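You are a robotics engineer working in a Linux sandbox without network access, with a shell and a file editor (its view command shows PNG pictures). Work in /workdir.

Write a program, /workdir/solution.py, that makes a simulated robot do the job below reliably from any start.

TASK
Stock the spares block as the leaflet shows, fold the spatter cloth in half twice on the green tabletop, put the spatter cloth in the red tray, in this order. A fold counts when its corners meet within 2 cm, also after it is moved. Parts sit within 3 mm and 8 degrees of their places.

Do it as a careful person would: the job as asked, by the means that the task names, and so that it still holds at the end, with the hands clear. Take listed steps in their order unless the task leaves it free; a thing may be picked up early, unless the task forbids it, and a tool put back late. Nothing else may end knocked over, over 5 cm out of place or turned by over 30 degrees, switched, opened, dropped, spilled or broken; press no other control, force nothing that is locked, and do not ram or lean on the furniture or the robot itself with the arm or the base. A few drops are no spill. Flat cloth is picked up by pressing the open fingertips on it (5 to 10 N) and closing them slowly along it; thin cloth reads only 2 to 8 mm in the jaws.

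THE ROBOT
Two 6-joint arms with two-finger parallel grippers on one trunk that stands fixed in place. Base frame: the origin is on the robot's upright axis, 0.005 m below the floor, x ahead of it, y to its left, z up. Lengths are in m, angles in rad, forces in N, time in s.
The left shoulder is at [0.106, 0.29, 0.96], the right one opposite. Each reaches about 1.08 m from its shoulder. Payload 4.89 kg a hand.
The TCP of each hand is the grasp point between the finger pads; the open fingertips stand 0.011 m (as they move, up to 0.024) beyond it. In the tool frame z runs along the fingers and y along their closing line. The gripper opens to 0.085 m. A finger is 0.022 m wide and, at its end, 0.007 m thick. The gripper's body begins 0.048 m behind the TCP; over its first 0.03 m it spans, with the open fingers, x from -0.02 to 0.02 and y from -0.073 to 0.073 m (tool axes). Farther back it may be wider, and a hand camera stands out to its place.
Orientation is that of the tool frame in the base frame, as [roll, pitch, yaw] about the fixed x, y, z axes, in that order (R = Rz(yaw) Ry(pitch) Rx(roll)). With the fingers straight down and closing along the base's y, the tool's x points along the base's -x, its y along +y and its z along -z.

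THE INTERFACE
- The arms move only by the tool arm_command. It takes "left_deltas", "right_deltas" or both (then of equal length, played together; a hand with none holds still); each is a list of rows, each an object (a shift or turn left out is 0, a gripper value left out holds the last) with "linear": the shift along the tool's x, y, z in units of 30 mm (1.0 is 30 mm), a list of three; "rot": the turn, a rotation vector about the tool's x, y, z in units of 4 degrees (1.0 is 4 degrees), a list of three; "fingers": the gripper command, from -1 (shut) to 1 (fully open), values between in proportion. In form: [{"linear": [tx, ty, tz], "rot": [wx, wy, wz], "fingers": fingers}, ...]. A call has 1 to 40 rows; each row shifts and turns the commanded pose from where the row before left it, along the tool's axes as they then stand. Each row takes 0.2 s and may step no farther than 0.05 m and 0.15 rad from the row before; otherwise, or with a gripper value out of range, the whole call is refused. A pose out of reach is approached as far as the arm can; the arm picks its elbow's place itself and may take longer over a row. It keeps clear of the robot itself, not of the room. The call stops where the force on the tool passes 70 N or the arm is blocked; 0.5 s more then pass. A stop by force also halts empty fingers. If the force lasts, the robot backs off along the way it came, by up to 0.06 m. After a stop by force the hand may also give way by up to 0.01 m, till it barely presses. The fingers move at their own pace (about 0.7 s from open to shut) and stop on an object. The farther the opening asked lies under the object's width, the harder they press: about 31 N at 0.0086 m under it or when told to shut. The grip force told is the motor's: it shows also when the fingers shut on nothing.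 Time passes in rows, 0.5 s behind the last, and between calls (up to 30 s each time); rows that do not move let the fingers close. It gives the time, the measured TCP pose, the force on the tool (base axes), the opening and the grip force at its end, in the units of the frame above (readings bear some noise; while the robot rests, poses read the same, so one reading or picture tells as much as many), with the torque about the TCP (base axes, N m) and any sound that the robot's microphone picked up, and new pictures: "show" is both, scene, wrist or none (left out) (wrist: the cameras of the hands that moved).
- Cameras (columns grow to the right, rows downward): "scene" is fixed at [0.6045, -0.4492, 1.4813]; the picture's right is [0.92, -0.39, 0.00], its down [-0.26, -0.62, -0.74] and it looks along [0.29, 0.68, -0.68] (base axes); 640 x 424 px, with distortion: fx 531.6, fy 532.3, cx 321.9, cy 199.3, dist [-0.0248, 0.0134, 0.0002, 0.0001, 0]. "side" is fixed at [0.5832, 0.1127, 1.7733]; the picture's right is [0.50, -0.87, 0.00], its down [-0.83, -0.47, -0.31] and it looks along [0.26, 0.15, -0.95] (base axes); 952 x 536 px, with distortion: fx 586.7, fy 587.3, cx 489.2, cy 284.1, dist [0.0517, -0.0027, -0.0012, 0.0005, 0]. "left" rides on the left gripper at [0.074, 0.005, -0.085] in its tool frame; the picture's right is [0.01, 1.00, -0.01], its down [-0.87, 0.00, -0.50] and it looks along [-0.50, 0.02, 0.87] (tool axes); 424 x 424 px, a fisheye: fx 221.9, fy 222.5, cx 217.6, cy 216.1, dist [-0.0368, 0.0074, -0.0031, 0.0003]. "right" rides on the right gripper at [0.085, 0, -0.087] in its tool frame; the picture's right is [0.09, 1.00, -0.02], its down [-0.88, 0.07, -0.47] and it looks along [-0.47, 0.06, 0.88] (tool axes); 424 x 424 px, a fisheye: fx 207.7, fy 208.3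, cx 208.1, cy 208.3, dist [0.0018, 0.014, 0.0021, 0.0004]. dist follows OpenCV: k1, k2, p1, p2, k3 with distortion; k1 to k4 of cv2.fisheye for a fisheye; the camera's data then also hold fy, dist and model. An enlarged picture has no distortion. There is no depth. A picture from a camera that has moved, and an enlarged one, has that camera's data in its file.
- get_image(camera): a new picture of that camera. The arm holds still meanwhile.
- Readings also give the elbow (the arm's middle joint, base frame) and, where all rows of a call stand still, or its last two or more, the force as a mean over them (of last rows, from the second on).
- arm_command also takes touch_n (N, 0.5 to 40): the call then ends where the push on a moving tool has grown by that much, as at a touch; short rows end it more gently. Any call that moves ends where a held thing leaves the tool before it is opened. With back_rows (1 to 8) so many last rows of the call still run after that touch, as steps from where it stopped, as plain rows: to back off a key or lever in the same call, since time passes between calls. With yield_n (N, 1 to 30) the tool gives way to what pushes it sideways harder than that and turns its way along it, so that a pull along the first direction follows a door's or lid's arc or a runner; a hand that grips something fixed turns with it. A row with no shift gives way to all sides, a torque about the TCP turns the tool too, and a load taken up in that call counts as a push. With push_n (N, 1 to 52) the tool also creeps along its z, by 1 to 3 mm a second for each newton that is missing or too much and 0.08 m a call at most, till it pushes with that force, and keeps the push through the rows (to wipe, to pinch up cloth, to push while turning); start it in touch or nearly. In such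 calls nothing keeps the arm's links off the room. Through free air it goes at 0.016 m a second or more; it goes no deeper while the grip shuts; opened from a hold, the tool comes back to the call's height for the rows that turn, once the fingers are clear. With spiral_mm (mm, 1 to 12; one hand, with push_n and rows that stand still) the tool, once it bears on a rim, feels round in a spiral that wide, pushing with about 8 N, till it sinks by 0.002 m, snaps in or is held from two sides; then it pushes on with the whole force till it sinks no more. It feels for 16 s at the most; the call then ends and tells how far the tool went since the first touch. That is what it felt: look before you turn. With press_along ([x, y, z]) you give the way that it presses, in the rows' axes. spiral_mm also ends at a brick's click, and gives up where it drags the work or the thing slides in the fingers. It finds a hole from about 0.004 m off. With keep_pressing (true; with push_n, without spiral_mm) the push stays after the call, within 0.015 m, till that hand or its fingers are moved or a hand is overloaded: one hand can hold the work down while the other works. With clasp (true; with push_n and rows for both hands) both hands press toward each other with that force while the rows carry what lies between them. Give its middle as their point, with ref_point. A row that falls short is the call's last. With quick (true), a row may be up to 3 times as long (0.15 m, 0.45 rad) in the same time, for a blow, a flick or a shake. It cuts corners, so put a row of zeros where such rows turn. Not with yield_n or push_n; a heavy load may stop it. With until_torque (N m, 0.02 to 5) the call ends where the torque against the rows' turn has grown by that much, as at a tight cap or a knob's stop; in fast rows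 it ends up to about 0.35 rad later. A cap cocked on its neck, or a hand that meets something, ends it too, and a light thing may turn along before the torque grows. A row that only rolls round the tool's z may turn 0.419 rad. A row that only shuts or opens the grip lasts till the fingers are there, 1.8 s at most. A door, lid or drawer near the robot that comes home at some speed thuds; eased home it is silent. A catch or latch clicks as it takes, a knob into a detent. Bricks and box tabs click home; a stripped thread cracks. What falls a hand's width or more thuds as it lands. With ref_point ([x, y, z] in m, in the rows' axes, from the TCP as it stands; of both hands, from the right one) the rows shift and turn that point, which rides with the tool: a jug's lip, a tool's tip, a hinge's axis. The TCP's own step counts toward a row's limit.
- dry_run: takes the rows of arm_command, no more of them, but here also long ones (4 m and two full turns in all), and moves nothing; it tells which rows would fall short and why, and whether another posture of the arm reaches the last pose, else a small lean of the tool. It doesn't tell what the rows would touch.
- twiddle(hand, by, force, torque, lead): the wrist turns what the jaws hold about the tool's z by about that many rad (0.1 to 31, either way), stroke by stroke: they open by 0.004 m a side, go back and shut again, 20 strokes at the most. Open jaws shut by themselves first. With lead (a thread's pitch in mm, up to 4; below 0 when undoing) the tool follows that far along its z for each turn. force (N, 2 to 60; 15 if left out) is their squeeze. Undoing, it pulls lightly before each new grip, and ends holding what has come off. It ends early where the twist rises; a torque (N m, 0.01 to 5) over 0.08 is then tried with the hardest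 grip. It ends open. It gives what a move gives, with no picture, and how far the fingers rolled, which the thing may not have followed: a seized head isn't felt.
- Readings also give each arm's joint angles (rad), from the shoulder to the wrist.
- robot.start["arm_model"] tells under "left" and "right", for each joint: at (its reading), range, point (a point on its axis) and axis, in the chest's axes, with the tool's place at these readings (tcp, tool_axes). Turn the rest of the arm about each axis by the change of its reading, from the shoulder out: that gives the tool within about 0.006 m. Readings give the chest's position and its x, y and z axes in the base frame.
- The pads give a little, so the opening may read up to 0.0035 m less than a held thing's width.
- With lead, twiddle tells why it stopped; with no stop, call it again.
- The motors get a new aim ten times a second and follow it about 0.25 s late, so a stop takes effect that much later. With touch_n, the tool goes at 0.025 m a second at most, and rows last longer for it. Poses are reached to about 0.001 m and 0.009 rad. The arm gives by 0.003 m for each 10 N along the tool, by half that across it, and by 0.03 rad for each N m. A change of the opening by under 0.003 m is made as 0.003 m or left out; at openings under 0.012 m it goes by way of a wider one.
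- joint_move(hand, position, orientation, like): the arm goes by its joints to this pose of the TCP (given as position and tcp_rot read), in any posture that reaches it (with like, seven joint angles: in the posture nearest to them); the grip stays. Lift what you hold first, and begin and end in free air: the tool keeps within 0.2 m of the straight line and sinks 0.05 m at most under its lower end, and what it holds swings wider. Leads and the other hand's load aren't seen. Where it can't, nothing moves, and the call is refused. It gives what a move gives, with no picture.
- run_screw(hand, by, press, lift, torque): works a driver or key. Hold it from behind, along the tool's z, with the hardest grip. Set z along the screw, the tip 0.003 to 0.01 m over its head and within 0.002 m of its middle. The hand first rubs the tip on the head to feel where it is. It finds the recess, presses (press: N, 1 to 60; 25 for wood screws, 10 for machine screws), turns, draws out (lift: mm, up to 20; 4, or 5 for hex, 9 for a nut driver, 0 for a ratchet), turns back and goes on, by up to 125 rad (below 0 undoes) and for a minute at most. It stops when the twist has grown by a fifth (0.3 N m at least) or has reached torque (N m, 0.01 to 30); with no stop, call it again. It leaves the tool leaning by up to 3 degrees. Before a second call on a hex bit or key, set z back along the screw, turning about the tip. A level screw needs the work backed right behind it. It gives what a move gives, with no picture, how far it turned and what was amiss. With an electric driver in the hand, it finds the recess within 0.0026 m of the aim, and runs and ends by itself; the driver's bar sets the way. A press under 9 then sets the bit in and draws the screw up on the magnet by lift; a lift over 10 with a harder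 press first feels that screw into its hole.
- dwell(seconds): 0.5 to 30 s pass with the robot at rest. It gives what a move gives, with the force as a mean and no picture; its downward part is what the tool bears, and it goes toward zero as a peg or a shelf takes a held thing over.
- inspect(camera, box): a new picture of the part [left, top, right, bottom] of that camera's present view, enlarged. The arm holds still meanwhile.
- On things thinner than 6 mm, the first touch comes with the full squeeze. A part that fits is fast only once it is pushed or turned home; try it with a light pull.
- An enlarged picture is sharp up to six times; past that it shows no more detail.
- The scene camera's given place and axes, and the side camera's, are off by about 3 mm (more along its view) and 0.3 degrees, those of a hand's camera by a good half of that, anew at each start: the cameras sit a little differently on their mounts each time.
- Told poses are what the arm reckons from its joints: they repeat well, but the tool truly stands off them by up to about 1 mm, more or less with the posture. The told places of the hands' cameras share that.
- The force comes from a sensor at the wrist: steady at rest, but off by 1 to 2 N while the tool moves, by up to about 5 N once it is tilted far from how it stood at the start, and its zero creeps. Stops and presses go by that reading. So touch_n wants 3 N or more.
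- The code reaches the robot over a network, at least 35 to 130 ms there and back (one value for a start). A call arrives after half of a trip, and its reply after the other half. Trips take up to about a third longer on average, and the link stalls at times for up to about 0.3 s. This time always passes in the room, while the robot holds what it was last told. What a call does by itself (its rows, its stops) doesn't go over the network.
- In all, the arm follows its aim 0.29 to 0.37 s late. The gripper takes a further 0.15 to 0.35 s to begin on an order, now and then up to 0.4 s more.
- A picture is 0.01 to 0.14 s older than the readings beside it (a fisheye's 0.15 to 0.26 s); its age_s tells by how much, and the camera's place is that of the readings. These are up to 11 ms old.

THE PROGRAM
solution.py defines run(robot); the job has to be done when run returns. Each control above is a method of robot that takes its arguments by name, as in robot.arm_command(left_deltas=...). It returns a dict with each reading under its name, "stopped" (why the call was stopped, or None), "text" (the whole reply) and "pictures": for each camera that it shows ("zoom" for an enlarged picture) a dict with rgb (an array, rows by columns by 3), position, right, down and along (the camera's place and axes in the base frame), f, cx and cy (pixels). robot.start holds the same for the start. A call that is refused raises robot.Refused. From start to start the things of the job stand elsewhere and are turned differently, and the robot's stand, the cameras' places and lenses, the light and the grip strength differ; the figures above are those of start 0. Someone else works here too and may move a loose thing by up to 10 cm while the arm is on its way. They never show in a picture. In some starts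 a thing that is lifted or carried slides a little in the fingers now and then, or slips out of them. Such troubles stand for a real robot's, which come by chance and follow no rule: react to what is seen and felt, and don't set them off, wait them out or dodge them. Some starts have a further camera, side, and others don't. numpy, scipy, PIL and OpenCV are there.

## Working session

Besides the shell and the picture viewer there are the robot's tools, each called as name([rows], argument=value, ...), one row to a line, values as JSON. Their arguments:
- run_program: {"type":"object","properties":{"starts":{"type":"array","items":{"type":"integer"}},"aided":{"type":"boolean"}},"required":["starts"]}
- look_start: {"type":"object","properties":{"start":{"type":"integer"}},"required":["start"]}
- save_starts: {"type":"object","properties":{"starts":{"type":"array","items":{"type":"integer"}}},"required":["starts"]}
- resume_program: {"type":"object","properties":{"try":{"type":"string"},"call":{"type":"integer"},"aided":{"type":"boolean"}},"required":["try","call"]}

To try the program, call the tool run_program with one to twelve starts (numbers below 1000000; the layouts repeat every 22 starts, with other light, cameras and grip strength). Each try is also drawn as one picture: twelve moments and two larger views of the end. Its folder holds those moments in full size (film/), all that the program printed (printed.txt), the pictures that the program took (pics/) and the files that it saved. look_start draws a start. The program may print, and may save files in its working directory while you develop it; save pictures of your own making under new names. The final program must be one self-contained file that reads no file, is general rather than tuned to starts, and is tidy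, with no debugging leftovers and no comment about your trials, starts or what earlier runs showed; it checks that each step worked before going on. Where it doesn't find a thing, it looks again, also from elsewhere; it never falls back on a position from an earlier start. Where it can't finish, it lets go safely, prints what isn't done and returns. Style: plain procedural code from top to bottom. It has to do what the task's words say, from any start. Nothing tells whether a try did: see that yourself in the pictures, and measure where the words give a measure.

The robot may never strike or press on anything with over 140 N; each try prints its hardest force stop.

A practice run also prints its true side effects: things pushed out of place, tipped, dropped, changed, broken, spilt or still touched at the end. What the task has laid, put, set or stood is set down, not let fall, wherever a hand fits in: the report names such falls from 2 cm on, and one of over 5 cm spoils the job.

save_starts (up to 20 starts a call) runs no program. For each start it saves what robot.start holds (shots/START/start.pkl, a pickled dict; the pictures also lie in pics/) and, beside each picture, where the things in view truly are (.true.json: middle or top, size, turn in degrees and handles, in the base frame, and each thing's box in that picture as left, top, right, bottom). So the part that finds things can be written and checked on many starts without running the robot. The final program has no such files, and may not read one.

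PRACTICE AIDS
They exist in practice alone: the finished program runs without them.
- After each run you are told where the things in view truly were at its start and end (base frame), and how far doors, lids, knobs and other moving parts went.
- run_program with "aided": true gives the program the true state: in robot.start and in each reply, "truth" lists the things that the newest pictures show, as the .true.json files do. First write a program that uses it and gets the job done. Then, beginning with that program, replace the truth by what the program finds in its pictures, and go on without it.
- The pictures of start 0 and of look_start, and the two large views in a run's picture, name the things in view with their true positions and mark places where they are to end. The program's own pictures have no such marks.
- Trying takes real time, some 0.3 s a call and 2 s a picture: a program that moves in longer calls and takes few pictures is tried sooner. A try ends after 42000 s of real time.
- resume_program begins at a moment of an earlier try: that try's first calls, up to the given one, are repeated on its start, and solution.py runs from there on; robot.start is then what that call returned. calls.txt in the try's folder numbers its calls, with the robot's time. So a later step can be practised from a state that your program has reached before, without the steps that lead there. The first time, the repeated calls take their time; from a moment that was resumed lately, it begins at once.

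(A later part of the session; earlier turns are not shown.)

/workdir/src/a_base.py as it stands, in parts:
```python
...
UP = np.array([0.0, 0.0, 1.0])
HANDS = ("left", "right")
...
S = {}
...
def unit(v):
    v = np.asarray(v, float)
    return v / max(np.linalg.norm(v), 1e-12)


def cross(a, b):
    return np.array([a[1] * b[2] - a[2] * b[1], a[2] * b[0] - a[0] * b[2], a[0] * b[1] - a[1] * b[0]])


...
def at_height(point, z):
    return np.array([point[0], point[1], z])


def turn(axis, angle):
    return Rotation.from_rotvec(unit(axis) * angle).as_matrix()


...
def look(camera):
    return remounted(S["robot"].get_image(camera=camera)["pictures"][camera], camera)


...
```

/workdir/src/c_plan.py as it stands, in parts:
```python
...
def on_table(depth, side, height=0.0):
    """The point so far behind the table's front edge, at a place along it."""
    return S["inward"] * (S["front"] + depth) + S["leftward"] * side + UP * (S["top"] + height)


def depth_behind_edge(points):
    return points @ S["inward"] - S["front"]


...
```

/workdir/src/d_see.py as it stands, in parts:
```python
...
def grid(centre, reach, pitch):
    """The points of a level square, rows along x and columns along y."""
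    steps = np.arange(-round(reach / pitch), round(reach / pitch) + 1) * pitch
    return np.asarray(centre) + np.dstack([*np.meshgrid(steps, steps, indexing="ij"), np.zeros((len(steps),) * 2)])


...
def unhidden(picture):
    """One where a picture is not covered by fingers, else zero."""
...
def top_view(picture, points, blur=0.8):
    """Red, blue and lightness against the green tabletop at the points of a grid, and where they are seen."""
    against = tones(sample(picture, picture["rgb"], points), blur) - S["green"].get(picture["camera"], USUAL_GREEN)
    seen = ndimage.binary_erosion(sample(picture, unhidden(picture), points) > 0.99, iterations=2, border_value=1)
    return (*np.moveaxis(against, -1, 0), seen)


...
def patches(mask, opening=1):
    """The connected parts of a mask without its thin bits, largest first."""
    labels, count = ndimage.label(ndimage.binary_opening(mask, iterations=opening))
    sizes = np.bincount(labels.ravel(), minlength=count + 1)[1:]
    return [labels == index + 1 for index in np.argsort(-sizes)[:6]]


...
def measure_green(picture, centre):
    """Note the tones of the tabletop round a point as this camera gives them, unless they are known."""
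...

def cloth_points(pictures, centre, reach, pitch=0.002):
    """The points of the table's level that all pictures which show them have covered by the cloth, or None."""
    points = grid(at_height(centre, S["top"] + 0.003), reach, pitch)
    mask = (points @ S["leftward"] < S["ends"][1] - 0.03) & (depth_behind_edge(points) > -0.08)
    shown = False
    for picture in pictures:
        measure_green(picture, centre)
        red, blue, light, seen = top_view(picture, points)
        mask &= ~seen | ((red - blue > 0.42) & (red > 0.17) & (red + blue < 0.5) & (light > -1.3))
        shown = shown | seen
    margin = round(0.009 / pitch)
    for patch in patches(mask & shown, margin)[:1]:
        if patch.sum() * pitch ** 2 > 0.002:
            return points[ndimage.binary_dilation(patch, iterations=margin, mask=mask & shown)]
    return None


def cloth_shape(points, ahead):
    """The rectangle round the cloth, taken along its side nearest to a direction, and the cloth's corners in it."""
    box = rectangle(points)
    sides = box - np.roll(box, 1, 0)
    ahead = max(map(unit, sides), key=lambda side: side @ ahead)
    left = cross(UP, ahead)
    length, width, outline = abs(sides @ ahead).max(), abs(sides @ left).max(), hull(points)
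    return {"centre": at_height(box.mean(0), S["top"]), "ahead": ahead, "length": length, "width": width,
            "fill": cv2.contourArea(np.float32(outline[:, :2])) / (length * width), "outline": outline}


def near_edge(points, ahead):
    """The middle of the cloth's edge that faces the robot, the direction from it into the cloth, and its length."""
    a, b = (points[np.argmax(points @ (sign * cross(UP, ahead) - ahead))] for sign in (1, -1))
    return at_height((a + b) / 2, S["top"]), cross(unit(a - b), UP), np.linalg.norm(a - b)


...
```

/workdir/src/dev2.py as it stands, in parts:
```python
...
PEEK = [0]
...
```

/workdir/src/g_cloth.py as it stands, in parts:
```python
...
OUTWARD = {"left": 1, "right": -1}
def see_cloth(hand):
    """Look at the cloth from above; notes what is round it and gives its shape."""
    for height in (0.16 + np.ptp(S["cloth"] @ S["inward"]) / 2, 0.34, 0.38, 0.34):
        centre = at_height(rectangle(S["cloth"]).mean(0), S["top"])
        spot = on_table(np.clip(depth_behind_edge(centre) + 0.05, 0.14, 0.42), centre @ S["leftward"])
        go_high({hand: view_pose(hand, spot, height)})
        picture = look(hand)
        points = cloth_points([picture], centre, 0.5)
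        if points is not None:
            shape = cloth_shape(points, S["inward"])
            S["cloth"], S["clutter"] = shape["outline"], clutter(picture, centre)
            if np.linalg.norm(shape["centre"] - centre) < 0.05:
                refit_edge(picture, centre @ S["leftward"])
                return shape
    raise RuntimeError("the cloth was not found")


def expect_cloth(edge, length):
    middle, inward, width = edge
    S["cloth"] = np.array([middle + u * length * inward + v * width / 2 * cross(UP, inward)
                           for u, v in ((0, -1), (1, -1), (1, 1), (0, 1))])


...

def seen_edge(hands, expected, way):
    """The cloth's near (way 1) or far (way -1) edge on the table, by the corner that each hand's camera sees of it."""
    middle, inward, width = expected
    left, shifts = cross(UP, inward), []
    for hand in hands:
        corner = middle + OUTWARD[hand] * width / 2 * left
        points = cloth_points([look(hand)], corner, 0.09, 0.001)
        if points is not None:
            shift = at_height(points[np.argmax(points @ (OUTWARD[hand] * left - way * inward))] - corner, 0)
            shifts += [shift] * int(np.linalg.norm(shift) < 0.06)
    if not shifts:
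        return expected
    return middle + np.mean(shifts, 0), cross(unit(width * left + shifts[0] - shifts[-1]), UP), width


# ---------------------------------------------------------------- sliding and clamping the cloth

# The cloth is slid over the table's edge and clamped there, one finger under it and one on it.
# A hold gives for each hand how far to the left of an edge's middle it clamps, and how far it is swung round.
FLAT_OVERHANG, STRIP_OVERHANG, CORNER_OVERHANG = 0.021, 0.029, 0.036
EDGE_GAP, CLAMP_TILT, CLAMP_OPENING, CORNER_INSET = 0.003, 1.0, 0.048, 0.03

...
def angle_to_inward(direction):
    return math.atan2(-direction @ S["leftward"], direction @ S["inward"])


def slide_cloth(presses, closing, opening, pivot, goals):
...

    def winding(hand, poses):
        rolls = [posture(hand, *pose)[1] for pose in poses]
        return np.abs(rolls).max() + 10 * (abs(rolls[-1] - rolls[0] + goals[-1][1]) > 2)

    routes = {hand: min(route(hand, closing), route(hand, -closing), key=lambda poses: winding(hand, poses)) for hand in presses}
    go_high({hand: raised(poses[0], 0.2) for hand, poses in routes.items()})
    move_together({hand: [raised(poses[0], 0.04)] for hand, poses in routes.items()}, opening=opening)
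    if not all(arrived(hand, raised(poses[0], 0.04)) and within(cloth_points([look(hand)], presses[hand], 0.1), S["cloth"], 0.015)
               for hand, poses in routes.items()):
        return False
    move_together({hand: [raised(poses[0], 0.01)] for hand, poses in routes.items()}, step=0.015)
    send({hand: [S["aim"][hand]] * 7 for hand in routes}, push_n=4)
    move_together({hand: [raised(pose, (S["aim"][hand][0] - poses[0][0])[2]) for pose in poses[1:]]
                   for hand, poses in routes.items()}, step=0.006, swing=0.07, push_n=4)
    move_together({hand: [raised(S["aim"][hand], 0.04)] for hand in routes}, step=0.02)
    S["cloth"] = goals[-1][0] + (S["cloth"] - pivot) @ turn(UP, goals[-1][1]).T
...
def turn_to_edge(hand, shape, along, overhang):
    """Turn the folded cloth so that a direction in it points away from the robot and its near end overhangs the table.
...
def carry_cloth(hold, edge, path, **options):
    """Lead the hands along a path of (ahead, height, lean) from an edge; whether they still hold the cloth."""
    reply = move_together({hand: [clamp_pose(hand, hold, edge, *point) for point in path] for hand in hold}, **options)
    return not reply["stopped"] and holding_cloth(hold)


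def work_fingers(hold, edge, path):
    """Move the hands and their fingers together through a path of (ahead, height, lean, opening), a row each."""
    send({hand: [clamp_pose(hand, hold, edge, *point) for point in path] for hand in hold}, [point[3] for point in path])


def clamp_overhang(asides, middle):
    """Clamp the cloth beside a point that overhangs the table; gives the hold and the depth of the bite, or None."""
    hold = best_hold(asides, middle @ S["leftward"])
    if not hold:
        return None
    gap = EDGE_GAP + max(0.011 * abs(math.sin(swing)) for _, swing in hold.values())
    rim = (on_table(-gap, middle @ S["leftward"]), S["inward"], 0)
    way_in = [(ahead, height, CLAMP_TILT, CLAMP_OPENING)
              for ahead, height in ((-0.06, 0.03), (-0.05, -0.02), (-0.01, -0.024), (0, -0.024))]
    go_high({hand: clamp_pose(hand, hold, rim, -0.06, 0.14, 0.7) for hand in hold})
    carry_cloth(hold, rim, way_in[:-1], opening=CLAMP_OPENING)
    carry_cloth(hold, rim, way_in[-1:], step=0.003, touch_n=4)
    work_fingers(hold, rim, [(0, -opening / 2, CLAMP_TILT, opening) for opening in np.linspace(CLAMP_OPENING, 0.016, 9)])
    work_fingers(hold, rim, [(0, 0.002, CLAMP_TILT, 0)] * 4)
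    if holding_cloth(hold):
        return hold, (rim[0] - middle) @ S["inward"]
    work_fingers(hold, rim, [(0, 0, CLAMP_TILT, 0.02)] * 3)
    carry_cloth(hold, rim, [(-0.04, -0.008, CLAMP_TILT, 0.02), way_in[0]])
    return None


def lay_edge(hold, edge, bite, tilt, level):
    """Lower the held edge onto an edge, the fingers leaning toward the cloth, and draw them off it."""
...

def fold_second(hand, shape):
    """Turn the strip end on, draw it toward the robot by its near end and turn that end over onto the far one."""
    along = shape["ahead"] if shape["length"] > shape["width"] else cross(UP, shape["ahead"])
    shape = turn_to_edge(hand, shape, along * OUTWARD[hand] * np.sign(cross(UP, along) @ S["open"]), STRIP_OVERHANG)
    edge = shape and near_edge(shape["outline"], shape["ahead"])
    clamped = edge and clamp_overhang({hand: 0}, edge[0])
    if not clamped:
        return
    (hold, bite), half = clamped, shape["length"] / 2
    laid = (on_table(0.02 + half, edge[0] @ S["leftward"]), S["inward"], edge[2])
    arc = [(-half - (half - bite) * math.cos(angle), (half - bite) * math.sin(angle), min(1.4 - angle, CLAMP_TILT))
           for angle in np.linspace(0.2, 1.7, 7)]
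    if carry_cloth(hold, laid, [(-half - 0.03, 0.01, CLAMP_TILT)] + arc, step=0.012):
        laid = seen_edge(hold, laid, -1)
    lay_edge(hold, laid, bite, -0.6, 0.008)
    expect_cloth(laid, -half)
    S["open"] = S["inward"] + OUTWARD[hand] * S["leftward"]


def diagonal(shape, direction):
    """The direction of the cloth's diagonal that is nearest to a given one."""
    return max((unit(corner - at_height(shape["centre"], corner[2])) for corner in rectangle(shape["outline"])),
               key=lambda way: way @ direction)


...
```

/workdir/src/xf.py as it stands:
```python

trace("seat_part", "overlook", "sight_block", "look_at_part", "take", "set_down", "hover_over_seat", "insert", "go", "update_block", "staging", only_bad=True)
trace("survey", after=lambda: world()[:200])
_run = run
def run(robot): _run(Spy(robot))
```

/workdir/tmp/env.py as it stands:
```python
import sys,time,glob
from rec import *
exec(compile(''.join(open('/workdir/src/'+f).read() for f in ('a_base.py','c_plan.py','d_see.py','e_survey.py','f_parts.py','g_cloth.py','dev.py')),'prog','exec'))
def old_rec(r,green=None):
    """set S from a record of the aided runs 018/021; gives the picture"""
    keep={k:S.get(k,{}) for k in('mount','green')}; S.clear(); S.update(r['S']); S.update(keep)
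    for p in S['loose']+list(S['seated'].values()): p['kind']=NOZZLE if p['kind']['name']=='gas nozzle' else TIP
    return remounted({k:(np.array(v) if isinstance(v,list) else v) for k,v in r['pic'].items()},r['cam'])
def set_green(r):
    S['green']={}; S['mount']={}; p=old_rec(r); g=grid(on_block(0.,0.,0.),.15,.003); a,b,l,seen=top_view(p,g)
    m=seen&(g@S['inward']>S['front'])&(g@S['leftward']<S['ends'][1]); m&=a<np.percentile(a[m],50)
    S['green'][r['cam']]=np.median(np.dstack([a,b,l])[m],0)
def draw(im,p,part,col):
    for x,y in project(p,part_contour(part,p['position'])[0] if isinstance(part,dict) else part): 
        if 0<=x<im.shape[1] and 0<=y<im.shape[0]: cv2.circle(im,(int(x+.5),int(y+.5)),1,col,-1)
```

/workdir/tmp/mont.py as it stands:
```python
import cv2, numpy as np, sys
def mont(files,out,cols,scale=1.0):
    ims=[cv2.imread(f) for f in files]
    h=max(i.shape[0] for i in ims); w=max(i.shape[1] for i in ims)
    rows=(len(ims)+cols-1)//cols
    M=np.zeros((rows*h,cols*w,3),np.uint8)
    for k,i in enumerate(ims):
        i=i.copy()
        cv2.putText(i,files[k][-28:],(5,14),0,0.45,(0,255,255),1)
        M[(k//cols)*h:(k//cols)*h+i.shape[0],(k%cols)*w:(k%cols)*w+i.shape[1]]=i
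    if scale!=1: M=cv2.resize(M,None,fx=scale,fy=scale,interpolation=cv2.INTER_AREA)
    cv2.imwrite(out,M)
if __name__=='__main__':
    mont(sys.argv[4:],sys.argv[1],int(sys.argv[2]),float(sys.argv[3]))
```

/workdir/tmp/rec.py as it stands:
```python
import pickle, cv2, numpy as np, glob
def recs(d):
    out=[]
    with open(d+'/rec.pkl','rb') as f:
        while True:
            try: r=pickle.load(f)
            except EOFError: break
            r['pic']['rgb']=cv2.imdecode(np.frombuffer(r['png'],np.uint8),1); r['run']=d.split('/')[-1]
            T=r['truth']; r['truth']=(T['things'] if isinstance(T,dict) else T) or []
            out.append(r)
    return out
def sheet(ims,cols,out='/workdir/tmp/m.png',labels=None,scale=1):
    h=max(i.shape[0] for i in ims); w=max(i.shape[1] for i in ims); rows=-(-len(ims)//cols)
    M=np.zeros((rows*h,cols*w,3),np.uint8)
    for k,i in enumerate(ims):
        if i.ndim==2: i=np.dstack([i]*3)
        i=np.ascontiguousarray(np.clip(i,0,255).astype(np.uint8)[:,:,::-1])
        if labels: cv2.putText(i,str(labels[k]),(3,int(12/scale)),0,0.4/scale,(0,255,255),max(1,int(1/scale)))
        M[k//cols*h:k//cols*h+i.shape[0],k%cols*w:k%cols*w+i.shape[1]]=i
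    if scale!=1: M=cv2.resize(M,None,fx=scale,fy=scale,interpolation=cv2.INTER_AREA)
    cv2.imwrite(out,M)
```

View /workdir/tmp/m.png

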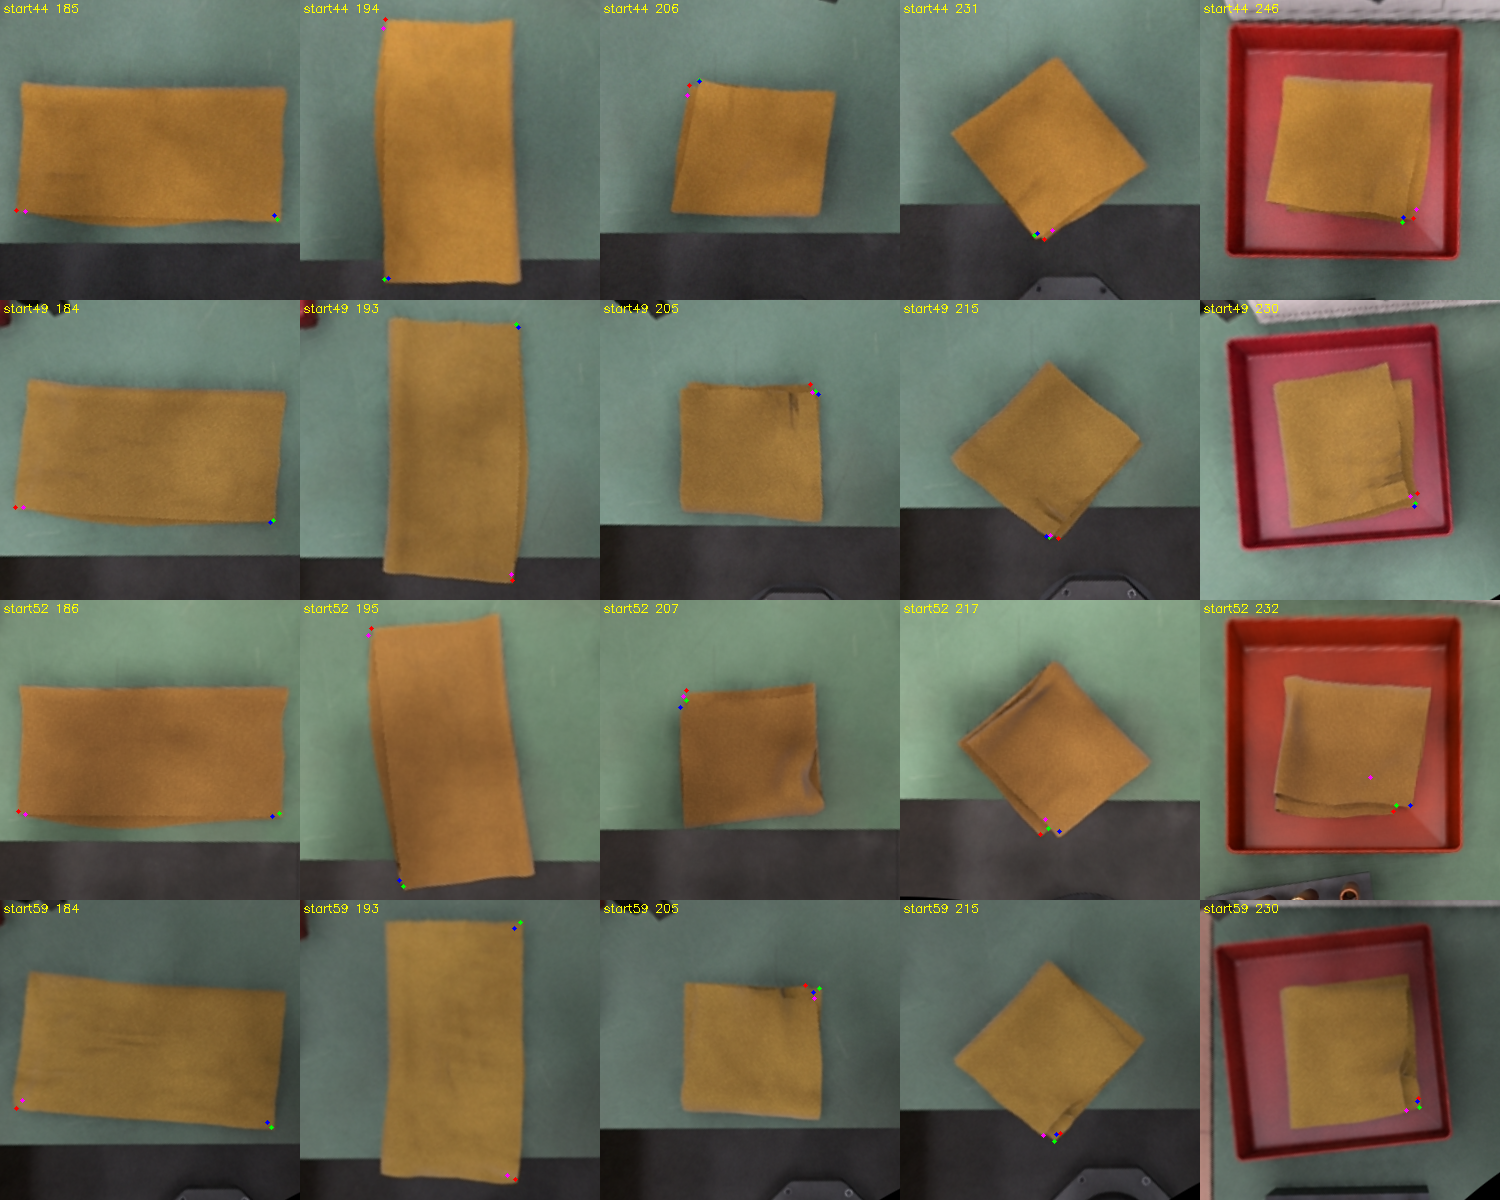

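```bash
cd /workdir && cut -c1-200 runs/037_start12/log.txt | tail -32; ls runs/037_start12/pics | grep zoom.png | tr '\n' ' '; python tmp/mont.py tmp/m.png 4 0.6 $(ls runs/037_start12/pics/*zoom.png | tail -12)
```

```text
3 314 see_cloth (right) -> [240, 213]@-1.0 307x281 f0.96 TRUE [[93,357,1],[86,77,2],[379,87,1],[380,332,1]] top 22 open 0.96 GAP 289 292 max 393
13 336 see_cloth (right) -> [134, 215]@-1.0 307x287 f0.95 TRUE [[-11,358,-2],[-22,79,-8],[268,80,1],[276,334,1]] top 9 open 0.97 GAP 288 290 max 394
18 clamp [-15, 220] -> ('(0.1100,0)', '0.0119') TRUE [[-12,358,7],[-24,81,15],[264,79,1],[272,334,1]] top 16 open 0.97 GAP 286 289 max 393 w 1.5 1.5 g 44 44
  peek 21 TRUE [[28,355,321],[32,78,336],[17,76,42],[17,327,31]] top 336 open 0.09 GAP 292 294 max 395 w 1.5 1.5 g 44 43
  peek 23 TRUE [[116,353,111],[114,76,126],[58,66,4],[27,330,1]] top 126 open 0.49 GAP 143 134 max 312 w 1.5 1.5 g 44 44
  seen_edge [30, 217] [43, 200] 6.0 0.2800 TRUE [[116,353,111],[114,77,126],[58,66,4],[27,330,1]] top 126 open 0.49
  peek 27 TRUE [[43,338,18],[66,61,32],[58,66,4],[27,330,1]] top 32 open 0.47 GAP 25 29 max 278 w 1.5 1.5 g 44 44
31 375 see_cloth (right) -> [105, 202]@3.6 152x285 f0.92 TRUE [[34,337,2],[54,59,3],[58,66,1],[27,330,1]] top 27 open 0.47 GAP 10 8 max 278
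40 393 see_cloth (right) -> [119, 200]@-2.3 284x154 f0.91 TRUE [[-23,146,-3],[255,142,3],[249,145,1],[-20,140,-3]] top 27 open 0.46 GAP 6 7 max 278
45 clamp [-21, 213] -> ('(0,0)', '0.0180') TRUE [[-25,147,8],[254,141,3],[249,145,1],[-22,140,1]] top 27 open 0.46 GAP 10 6 max 279 w 21.6 2.4 g 0 44
  peek 47 TRUE [[82,178,127],[149,139,3],[147,143,1],[78,167,118]] top 142 open 0.23 GAP 15 5 max 146 w 21.6 2.4 g 0 44
  seen_edge [162, 213] [154, 210] 0.0 0.1344 TRUE [[77,165,131],[149,139,3],[147,143,1],[75,158,120]] top 142 open 0.23
  peek 50 TRUE [[152,146,13],[150,138,3],[147,142,1],[146,137,8]] top 30 open 0.25 GAP 11 5 max 13 w 21.6 2.4 g 0 43
54 423 see_cloth (right) -> [84, 204]@-1.0 146x153 f0.95 TRUE [[154,146,3],[150,138,3],[147,142,1],[145,136,4]] top 19 open 0.25 GAP 13 5 max 13
64 446 see_cloth (right) -> [62, 208]@-40.8 155x147 f0.92 TRUE [[-29,192,1],[-32,198,0],[-28,198,-2],[-32,206,1]] top 22 open 0.25 GAP 14 5 max 14
69 clamp [-34, 203] -> ('(0,0)', '0.0312') TRUE [[-25,193,21],[-27,199,22],[-25,199,18],[-29,206,24]] top 24 open 0.25 GAP 14 5 max 14 w 21.6 4.4 g 0 44
  peek 71 TRUE [[64,193,281],[63,199,283],[64,198,278],[65,207,284]] top 284 open 0.12 GAP 14 5 max 14 w 21.6 4.1 g 0 44
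  peek 73 TRUE [[189,467,282],[184,469,285],[185,468,280],[177,476,285]] top 285 open 0.12 GAP 14 5 max 14 w 21.6 4.1 g 0 44
  peek 76 TRUE [[412,547,199],[407,548,201],[409,550,197],[400,555,203]] top 203 open 0.15 GAP 15 5 max 15 w 21.6 4.1 g 0 43
  peek 78 TRUE [[381,517,139],[377,519,141],[378,519,137],[371,526,142]] top 142 open 0.15 GAP 13 4 max 13 w 21.6 4.1 g 0 44
  peek 80 TRUE [[322,457,39],[318,459,41],[319,459,36],[312,466,42]] top 42 open 0.23 GAP 13 5 max 13 w 21.6 4.1 g 0 44
84 483 see_cloth (right) -> [366, 517]@5.3 157x144 f0.92 TRUE [[312,449,8],[304,448,7],[307,448,5],[302,456,8]] top 23 open 0.25 GAP 12 3 max 12
217_zoom.png 219_zoom.png 223_zoom.png 245_zoom.png 248_zoom.png 271_zoom.png 273_zoom.png 276_zoom.png 279_zoom.png 281_zoom.png 
```

View /workdir/tmp/m.png

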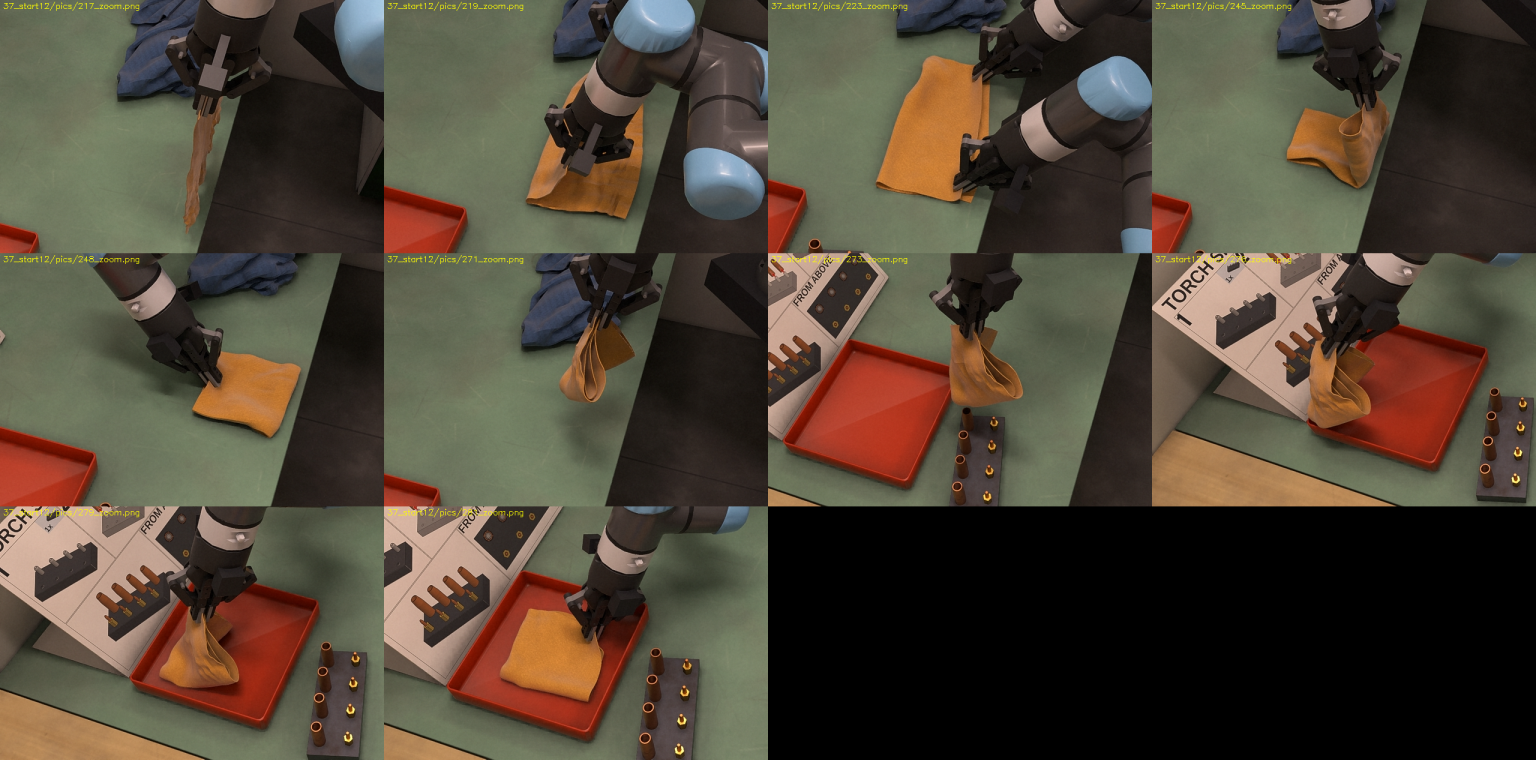

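```bash
cd /workdir/tmp && cat > r5.py <<'E'
exec(open('/workdir/tmp/env.py').read())
ims=[];lab=[]
for d in sys.argv[1:]:
    for r in recs(d):
        if "seen_edge" in r["tags"] and "fold_second" in r["tags"]:
            S["green"]=r["S"]["green"]; S["mount"]=r["S"]["mount"]; p=old_rec(r)
            im=p["rgb"].copy(); im[unhidden(p)<.5]//=2
            ims.append(im); lab.append(f"{d[-7:]} {r['n']}")
sheet(ims,4,labels=lab,scale=.9)
E
python r5.py ../runs/038_*; sed -n 174,182p ../runs/038_start59/calls.txt | cut -c1-200
```

```text
174 341.9 s arm_command
175 344.2 s arm_command
176 349.1 s arm_command
177 355.5 s arm_command
178 355.6 s get_image
179 355.7 s get_image
180 359.1 s arm_command
181 360.6 s arm_command
182 363.6 s arm_command
```

View /workdir/tmp/m.png

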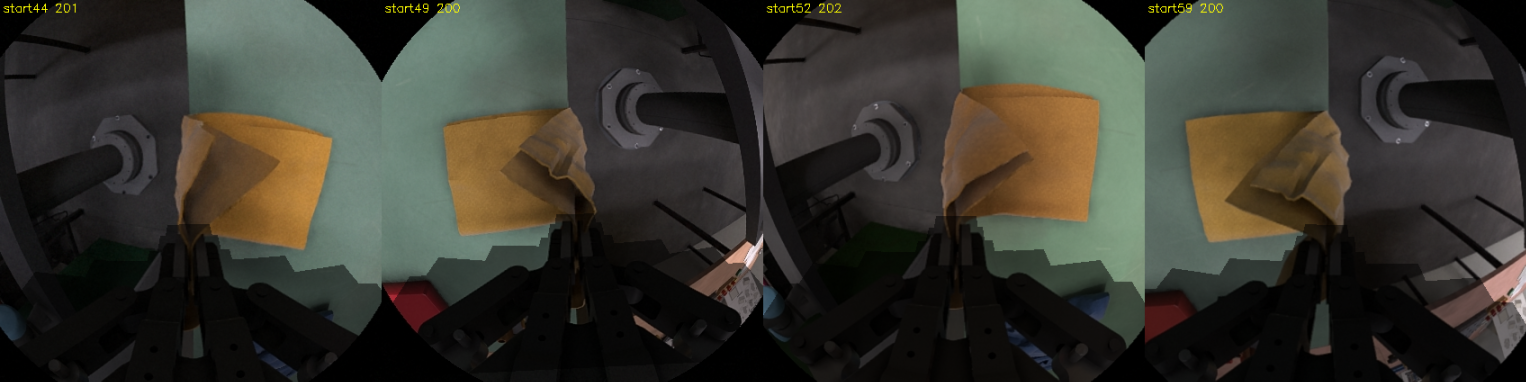

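```bash
cd /workdir
python - <<'E'
import re
p='/workdir/src/g_cloth.py'; s=open(p).read()
a=s.index('def seen_edge'); b=s.index('# ---------------------------------------------------------------- sliding')
s=s[:a]+'''def seen_edge(hands, expected, way):
    """The cloth's near (way 1) or far (way -1) edge on the table, placed by the corner on each hand's side."""
    middle, inward, width = expected
    left, pictures, corners = cross(UP, inward), [look(hand) for hand in hands], {}
    for side, picture in zip(HANDS, (pictures[0], pictures[-1])):
        corner = middle + OUTWARD[side] * width / 2 * left
        points = cloth_points(picture, corner, 0.09, 0.001)
        if points is None:
            return expected
        corners[side] = at_height(points[np.argmax(points @ (OUTWARD[side] * left - way * inward))], middle[2])
        if np.linalg.norm(corners[side] - corner) > 0.07:
            return expected
    left = unit(corners["left"] - corners["right"])
    return np.mean([corners[hand] - OUTWARD[hand] * width / 2 * left for hand in hands], 0), cross(left, UP), width


'''+s[b:]
s=s.replace('cloth_points([picture]','cloth_points(picture').replace('cloth_points([look(hand)]','cloth_points(look(hand)')
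s=s.replace('S["cloth"], 0.015)','S["cloth"], 0.03)')
s=s.replace('0.021, 0.029, 0.036','0.021, 0.029, 0.031').replace('0.003, 1.0, 0.048, 0.03','0.003, 1.0, 0.062, 0.03')
s=s.replace('''               for ahead, height in ((-0.06, 0.03), (-0.05, -0.02), (-0.01, -0.024), (0, -0.024))]''','XX')
s=s.replace('((-0.06, 0.03), (-0.05, -0.02), (-0.01, -0.024), (0, -0.024))','((-0.06, 0.03), (-0.05, -0.027), (-0.01, -CLAMP_OPENING / 2), (0, -CLAMP_OPENING / 2))')
s=s.replace('''np.linspace(CLAMP_OPENING, 0.016, 9)])
    work_fingers(hold, rim, [(0, 0.002, CLAMP_TILT, 0)] * 4)''','''np.linspace(CLAMP_OPENING, 0.016, 12)])
    work_fingers(hold, rim, [(0, 0.002, CLAMP_TILT, 0)] * 7)''')
a=s.index('def fold_second'); b=s.index('def diagonal')
s=s[:a]+'''def beside_corner(hand, edge):
    """The point of an edge at which a hand holds the corner on its side."""
    middle, inward, width = edge
    return middle + OUTWARD[hand] * (width / 2 - STRIP_INSET) * cross(UP, inward)


def fold_second(hand, shape):
    """Turn the strip end on, draw it toward the robot by its near end and turn that end over onto the far one."""
    along = shape["ahead"] if shape["length"] > shape["width"] else cross(UP, shape["ahead"])
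    shape = turn_to_edge(hand, shape, along * OUTWARD[hand] * np.sign(cross(UP, along) @ S["open"]), STRIP_OVERHANG)
    near = shape and near_edge(shape["outline"], shape["ahead"])
    clamped = near and clamp_overhang({hand: 0}, beside_corner(hand, near))
    if not clamped:
        return
    (hold, bite), half = clamped, shape["length"] / 2
    drift = 0.015 * OUTWARD[hand]
    goal = (on_table(0.02 + half, beside_corner(hand, near) @ S["leftward"] + drift), S["inward"], 0)
    far = (on_table(0.01 + half, (shape["centre"] + half * shape["ahead"]) @ S["leftward"] + drift), shape["ahead"], near[2])
    arc = [(-half - (half - bite) * math.cos(angle), (half - bite) * math.sin(angle), min(1.4 - angle, CLAMP_TILT))
           for angle in np.linspace(0.2, 1.7, 7)]
    if carry_cloth(hold, goal, arc, step=0.012):
        far = seen_edge(hold, far, -1)
    lay_edge(hold, (beside_corner(hand, far), turn(UP, -angle_to_inward(near[1])) @ far[1], 0), bite, -0.6, 0.008)
    expect_cloth(far, -half)
    S["open"] = S["inward"] + OUTWARD[hand] * S["leftward"]


'''+s[b:]
s=s.replace('EDGE_GAP, CLAMP_TILT, CLAMP_OPENING, CORNER_INSET = 0.003, 1.0, 0.062, 0.03','FLAT_INSET, STRIP_INSET = 0.03, 0.042\nEDGE_GAP, CLAMP_TILT, CLAMP_OPENING = 0.003, 1.0, 0.062').replace('CORNER_INSET','FLAT_INSET')
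open(p,'w').write(s)
p='/workdir/src/d_see.py'; s=open(p).read()
a=s.index('def cloth_points'); b=s.index('def cloth_shape')
s=s[:a]+'''def cloth_points(picture, centre, reach, pitch=0.002):
    """The points of the table's level round a place that the cloth covers in a picture, or None."""
    points = grid(at_height(centre, S["top"] + 0.003), reach, pitch)
    measure_green(picture, centre)
    red, blue, light, seen = top_view(picture, points)
    mask = seen & (red - blue > 0.42) & (red > 0.17) & (red + blue < 0.5) & (light > -1.3)
    mask &= (points @ S["leftward"] < S["ends"][1] - 0.03) & (depth_behind_edge(points) > -0.08)
    margin = round(0.009 / pitch)
    for patch in patches(mask, margin)[:1]:
        if patch.sum() * pitch ** 2 > 0.002:
            return points[ndimage.binary_dilation(patch, iterations=margin, mask=mask)]
    return None


'''+s[b:]
open(p,'w').write(s)
p='/workdir/src/e_survey.py'; s=open(p).read()
s=s.replace('cloth_points([picture]','cloth_points(picture'); open(p,'w').write(s)
p='/workdir/src/xf.py'; s=open(p).read()
s=s.replace('def run(robot): _run','def run(robot): PEEK[0] = 1; _run'); open(p,'w').write(s)
E
./mk dev2 xf; grep -n "way_in" src/g_cloth.py | head -3
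```

```text
189:    way_in = [(ahead, height, CLAMP_TILT, CLAMP_OPENING)
192:    carry_cloth(hold, rim, way_in[:-1], opening=CLAMP_OPENING)
193:    carry_cloth(hold, rim, way_in[-1:], step=0.003, touch_n=4)
```

run_program(starts=[65,74,45,47], aided=true)

```text
start 65: the program ran to its end; ended at 641 s after 319 calls; force stops 0; side effects: none; picture: runs/039_start65/film.png
truly, at the start (base frame, m): spares block middle [0.836, -0.181, 0.755], turned -157.0 degrees; gas nozzle middle [0.841, -0.101, 0.757], turned -178.0 degrees; contact tip middle [0.743, -0.232, 0.738], turned 34.0 degrees; gas nozzle middle [0.699, -0.195, 0.757], turned -89.0 degrees; contact tip middle [0.687, -0.25, 0.738], turned 32.0 degrees; gas nozzle middle [0.903, -0.068, 0.757], turned -58.0 degrees; contact tip middle [0.808, -0.277, 0.738], turned 31.0 degrees; gas nozzle middle [0.992, -0.159, 0.757], turned -89.0 degrees; contact tip middle [0.748, -0.311, 0.738], turned 66.0 degrees; spatter cloth middle [0.721, -0.525, 0.733], its own corners [[0.735, -0.324, 0.733], [0.52, -0.501, 0.734], [0.719, -0.717, 0.733], [0.905, -0.558, 0.733]], 98% lying open; green tabletop top [0.462, -0.828, 0.732], turned -140.0 degrees; red tray top [0.963, -0.398, 0.736], turned -129.0 degrees; blue work t-shirt middle [0.321, -0.707, 0.754], its own corners (two of the hem, then the upper outer ends) [[0.521, -0.637, 0.733], [0.364, -0.668, 0.733], [0.369, -0.817, 0.744], [0.467, -0.684, 0.748]], the middle of its top edge [0.207, -0.822, 0.773], 23% lying open; degreaser spray bottle middle [0.849, 0.18, 0.844], turned -71.0 degrees
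truly, at the end (base frame, m): spares block middle [0.835, -0.184, 0.755], turned -157.0 degrees; gas nozzle middle [0.861, -0.195, 0.78], turned -96.0 degrees; contact tip middle [0.884, -0.142, 0.765], turned 2.0 degrees; gas nozzle middle [0.899, -0.179, 0.78], turned -74.0 degrees; contact tip middle [0.809, -0.172, 0.765], turned -14.0 degrees; gas nozzle middle [0.824, -0.211, 0.78], turned -53.0 degrees; contact tip middle [0.77, -0.189, 0.765], turned 75.0 degrees; gas nozzle middle [0.786, -0.225, 0.78], turned 82.0 degrees; contact tip middle [0.846, -0.157, 0.765], turned 11.0 degrees; spatter cloth middle [0.945, -0.395, 0.739], its own corners [[0.859, -0.41, 0.739], [0.857, -0.406, 0.738], [0.863, -0.409, 0.737], [0.867, -0.406, 0.741]], 25% lying open; green tabletop top [0.462, -0.828, 0.732], turned -140.0 degrees; red tray top [0.963, -0.398, 0.736], turned -129.0 degrees

start 74: the program ran to its end; ended at 514 s after 254 calls; force stops 0; side effects: none; picture: runs/039_start74/film.png
truly, at the start (base frame, m): spares block middle [0.844, 0.505, 0.758], turned -82.0 degrees; gas nozzle middle [0.745, 0.622, 0.761], turned -8.0 degrees; contact tip middle [0.782, 0.378, 0.741], turned 59.0 degrees; gas nozzle middle [0.771, 0.454, 0.761], turned 175.0 degrees; contact tip middle [0.777, 0.311, 0.741], turned 82.0 degrees; gas nozzle middle [0.722, 0.287, 0.761], turned -32.0 degrees; contact tip middle [0.865, 0.361, 0.741], turned 82.0 degrees; gas nozzle middle [0.828, 0.614, 0.761], turned -80.0 degrees; contact tip middle [0.839, 0.307, 0.741], turned 85.0 degrees; spatter cloth middle [0.947, 0.153, 0.737], its own corners [[0.805, 0.298, 0.736], [0.794, 0.02, 0.737], [1.088, 0.024, 0.736], [1.093, 0.269, 0.736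]], 98% lying open; green tabletop top [1.049, -0.236, 0.735], turned -90.0 degrees; red tray top [1.021, 0.456, 0.739], turned -89.0 degrees; blue work t-shirt middle [0.866, -0.267, 0.758], its own corners (two of the hem, then the upper outer ends) [[0.938, -0.069, 0.737], [0.863, -0.21, 0.737], [0.981, -0.3, 0.748], [0.94, -0.141, 0.751]], the middle of its top edge [0.882, -0.429, 0.776], 23% lying open
truly, at the end (base frame, m): spares block middle [0.844, 0.505, 0.758], turned -82.0 degrees; gas nozzle middle [0.857, 0.569, 0.784], turned -38.0 degrees; contact tip middle [0.827, 0.482, 0.769], turned 74.0 degrees; gas nozzle middle [0.868, 0.486, 0.784], turned -111.0 degrees; contact tip middle [0.822, 0.522, 0.769], turned 119.0 degrees; gas nozzle middle [0.862, 0.527, 0.784], turned 58.0 degrees; contact tip middle [0.833, 0.441, 0.769], turned 120.0 degrees; gas nozzle middle [0.874, 0.446, 0.784], turned -154.0 degrees; contact tip middle [0.816, 0.563, 0.769], turned 149.0 degrees; spatter cloth middle [1.016, 0.449, 0.743], its own corners [[0.948, 0.391, 0.742], [0.951, 0.39, 0.743], [0.951, 0.392, 0.745], [0.948, 0.389, 0.74]], 26% lying open; green tabletop top [1.049, -0.236, 0.735], turned -90.0 degrees; red tray top [1.021, 0.456, 0.739], turned -89.0 degrees

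start 45: the program ran to its end; ended at 513 s after 248 calls; force stops 0; side effects: none; picture: runs/039_start45/film.png
truly, at the start (base frame, m): spares block middle [0.92, 0.103, 0.768], turned 63.0 degrees; gas nozzle middle [0.85, -0.041, 0.771], turned -51.0 degrees; contact tip middle [0.79, -0.091, 0.75], turned 45.0 degrees; gas nozzle middle [0.801, -0.019, 0.771], turned 28.0 degrees; contact tip middle [0.754, -0.117, 0.75], turned 52.0 degrees; gas nozzle middle [0.665, -0.146, 0.771], turned -169.0 degrees; contact tip middle [0.852, -0.124, 0.75], turned 57.0 degrees; gas nozzle middle [0.918, -0.035, 0.771], turned 39.0 degrees; contact tip middle [0.832, -0.168, 0.75], turned 55.0 degrees; spatter cloth middle [0.768, -0.36, 0.746], its own corners [[0.753, -0.158, 0.745], [0.566, -0.365, 0.746], [0.794, -0.549, 0.745], [0.955, -0.365, 0.745]], 97% lying open; green tabletop top [0.611, -0.714, 0.744], turned -129.0 degrees; red tray top [1.023, -0.206, 0.748], turned -134.0 degrees; blue work t-shirt middle [0.45, -0.623, 0.767], its own corners (two of the hem, then the upper outer ends) [[0.631, -0.516, 0.745], [0.484, -0.577, 0.745], [0.518, -0.722, 0.756], [0.587, -0.572, 0.76]], the middle of its top edge [0.359, -0.759, 0.785], 23% lying open; black paint tin middle [0.797, 0.347, 0.805], turned 136.0 degrees
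truly, at the end (base frame, m): spares block middle [0.92, 0.103, 0.768], turned 63.0 degrees; gas nozzle middle [0.93, 0.17, 0.795], turned 23.0 degrees; contact tip middle [0.968, 0.15, 0.779], turned 136.0 degrees; gas nozzle middle [0.91, 0.132, 0.795], turned 87.0 degrees; contact tip middle [0.928, 0.074, 0.779], turned 92.0 degrees; gas nozzle middle [0.871, 0.055, 0.795], turned -81.0 degrees; contact tip middle [0.949, 0.112, 0.779], turned 60.0 degrees; gas nozzle middle [0.89, 0.094, 0.795], turned 142.0 degrees; contact tip middle [0.909, 0.036, 0.779], turned 58.0 degrees; spatter cloth middle [1.016, -0.205, 0.752], its own corners [[0.926, -0.21, 0.754], [0.925, -0.197, 0.753], [0.929, -0.204, 0.75], [0.932, -0.198, 0.757]], 26% lying open; green tabletop top [0.611, -0.714, 0.744], turned -129.0 degrees; red tray top [1.023, -0.206, 0.748], turned -134.0 degrees; blue work t-shirt middle [0.45, -0.623, 0.767], its own corners (two of the hem, then the upper outer ends) [[0.631, -0.516, 0.745], [0.484, -0.577, 0.745], [0.518, -0.722, 0.756], [0.587, -0.572, 0.76]], the middle of its top edge [0.359, -0.759, 0.785], 23% lying open

start 47: the program ran to its end; ended at 493 s after 246 calls; force stops 0; side effects: none; picture: runs/039_start47/film.png
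truly, at the start (base frame, m): spares block middle [0.808, 0.37, 0.766], turned -88.0 degrees; gas nozzle middle [0.734, 0.411, 0.769], turned -30.0 degrees; contact tip middle [0.747, 0.266, 0.75], turned 69.0 degrees; gas nozzle middle [0.728, 0.49, 0.769], turned -54.0 degrees; contact tip middle [0.697, 0.226, 0.75], turned 79.0 degrees; gas nozzle middle [0.744, 0.35, 0.769], turned -34.0 degrees; contact tip middle [0.792, 0.183, 0.75], turned 87.0 degrees; gas nozzle middle [0.682, 0.306, 0.769], turned -128.0 degrees; contact tip middle [0.913, 0.191, 0.75], turned 83.0 degrees; spatter cloth middle [0.88, 0.034, 0.745], its own corners [[0.741, 0.181, 0.745], [0.726, -0.097, 0.746], [1.019, -0.097, 0.745], [1.028, 0.147, 0.745]], 97% lying open; green tabletop top [0.934, -0.369, 0.744], turned -96.0 degrees; red tray top [0.994, 0.322, 0.748], turned -112.0 degrees; water bottle middle [0.57, 0.681, 0.88], turned 150.0 degrees; blue work t-shirt middle [0.749, -0.38, 0.766], its own corners (two of the hem, then the upper outer ends) [[0.843, -0.191, 0.745], [0.752, -0.323, 0.745], [0.86, -0.426, 0.756], [0.837, -0.263, 0.76]], the middle of its top edge [0.747, -0.543, 0.785], 23% lying open; spacer sleeve middle [0.566, 0.784, 0.76], turned -43.0 degrees; red tray middle [0.994, 0.322, 0.761], turned -112.0 degrees
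truly, at the end (base frame, m): spares block middle [0.808, 0.37, 0.766], turned -88.0 degrees; gas nozzle middle [0.828, 0.35, 0.791], turned 44.0 degrees; contact tip middle [0.79, 0.309, 0.777], turned 121.0 degrees; gas nozzle middle [0.827, 0.391, 0.791], turned -23.0 degrees; contact tip middle [0.786, 0.429, 0.777], turned 150.0 degrees; gas nozzle middle [0.83, 0.31, 0.791], turned -30.0 degrees; contact tip middle [0.787, 0.389, 0.777], turned 149.0 degrees; gas nozzle middle [0.826, 0.429, 0.791], turned -38.0 degrees; contact tip middle [0.789, 0.35, 0.777], turned 60.0 degrees; spatter cloth middle [0.978, 0.311, 0.751], its own corners [[0.895, 0.28, 0.75], [0.892, 0.289, 0.75], [0.897, 0.289, 0.753], [0.896, 0.285, 0.749]], 26% lying open; green tabletop top [0.934, -0.369, 0.744], turned -96.0 degrees; red tray top [0.994, 0.322, 0.748], turned -112.0 degrees; water bottle middle [0.57, 0.681, 0.88], turned 150.0 degrees
```

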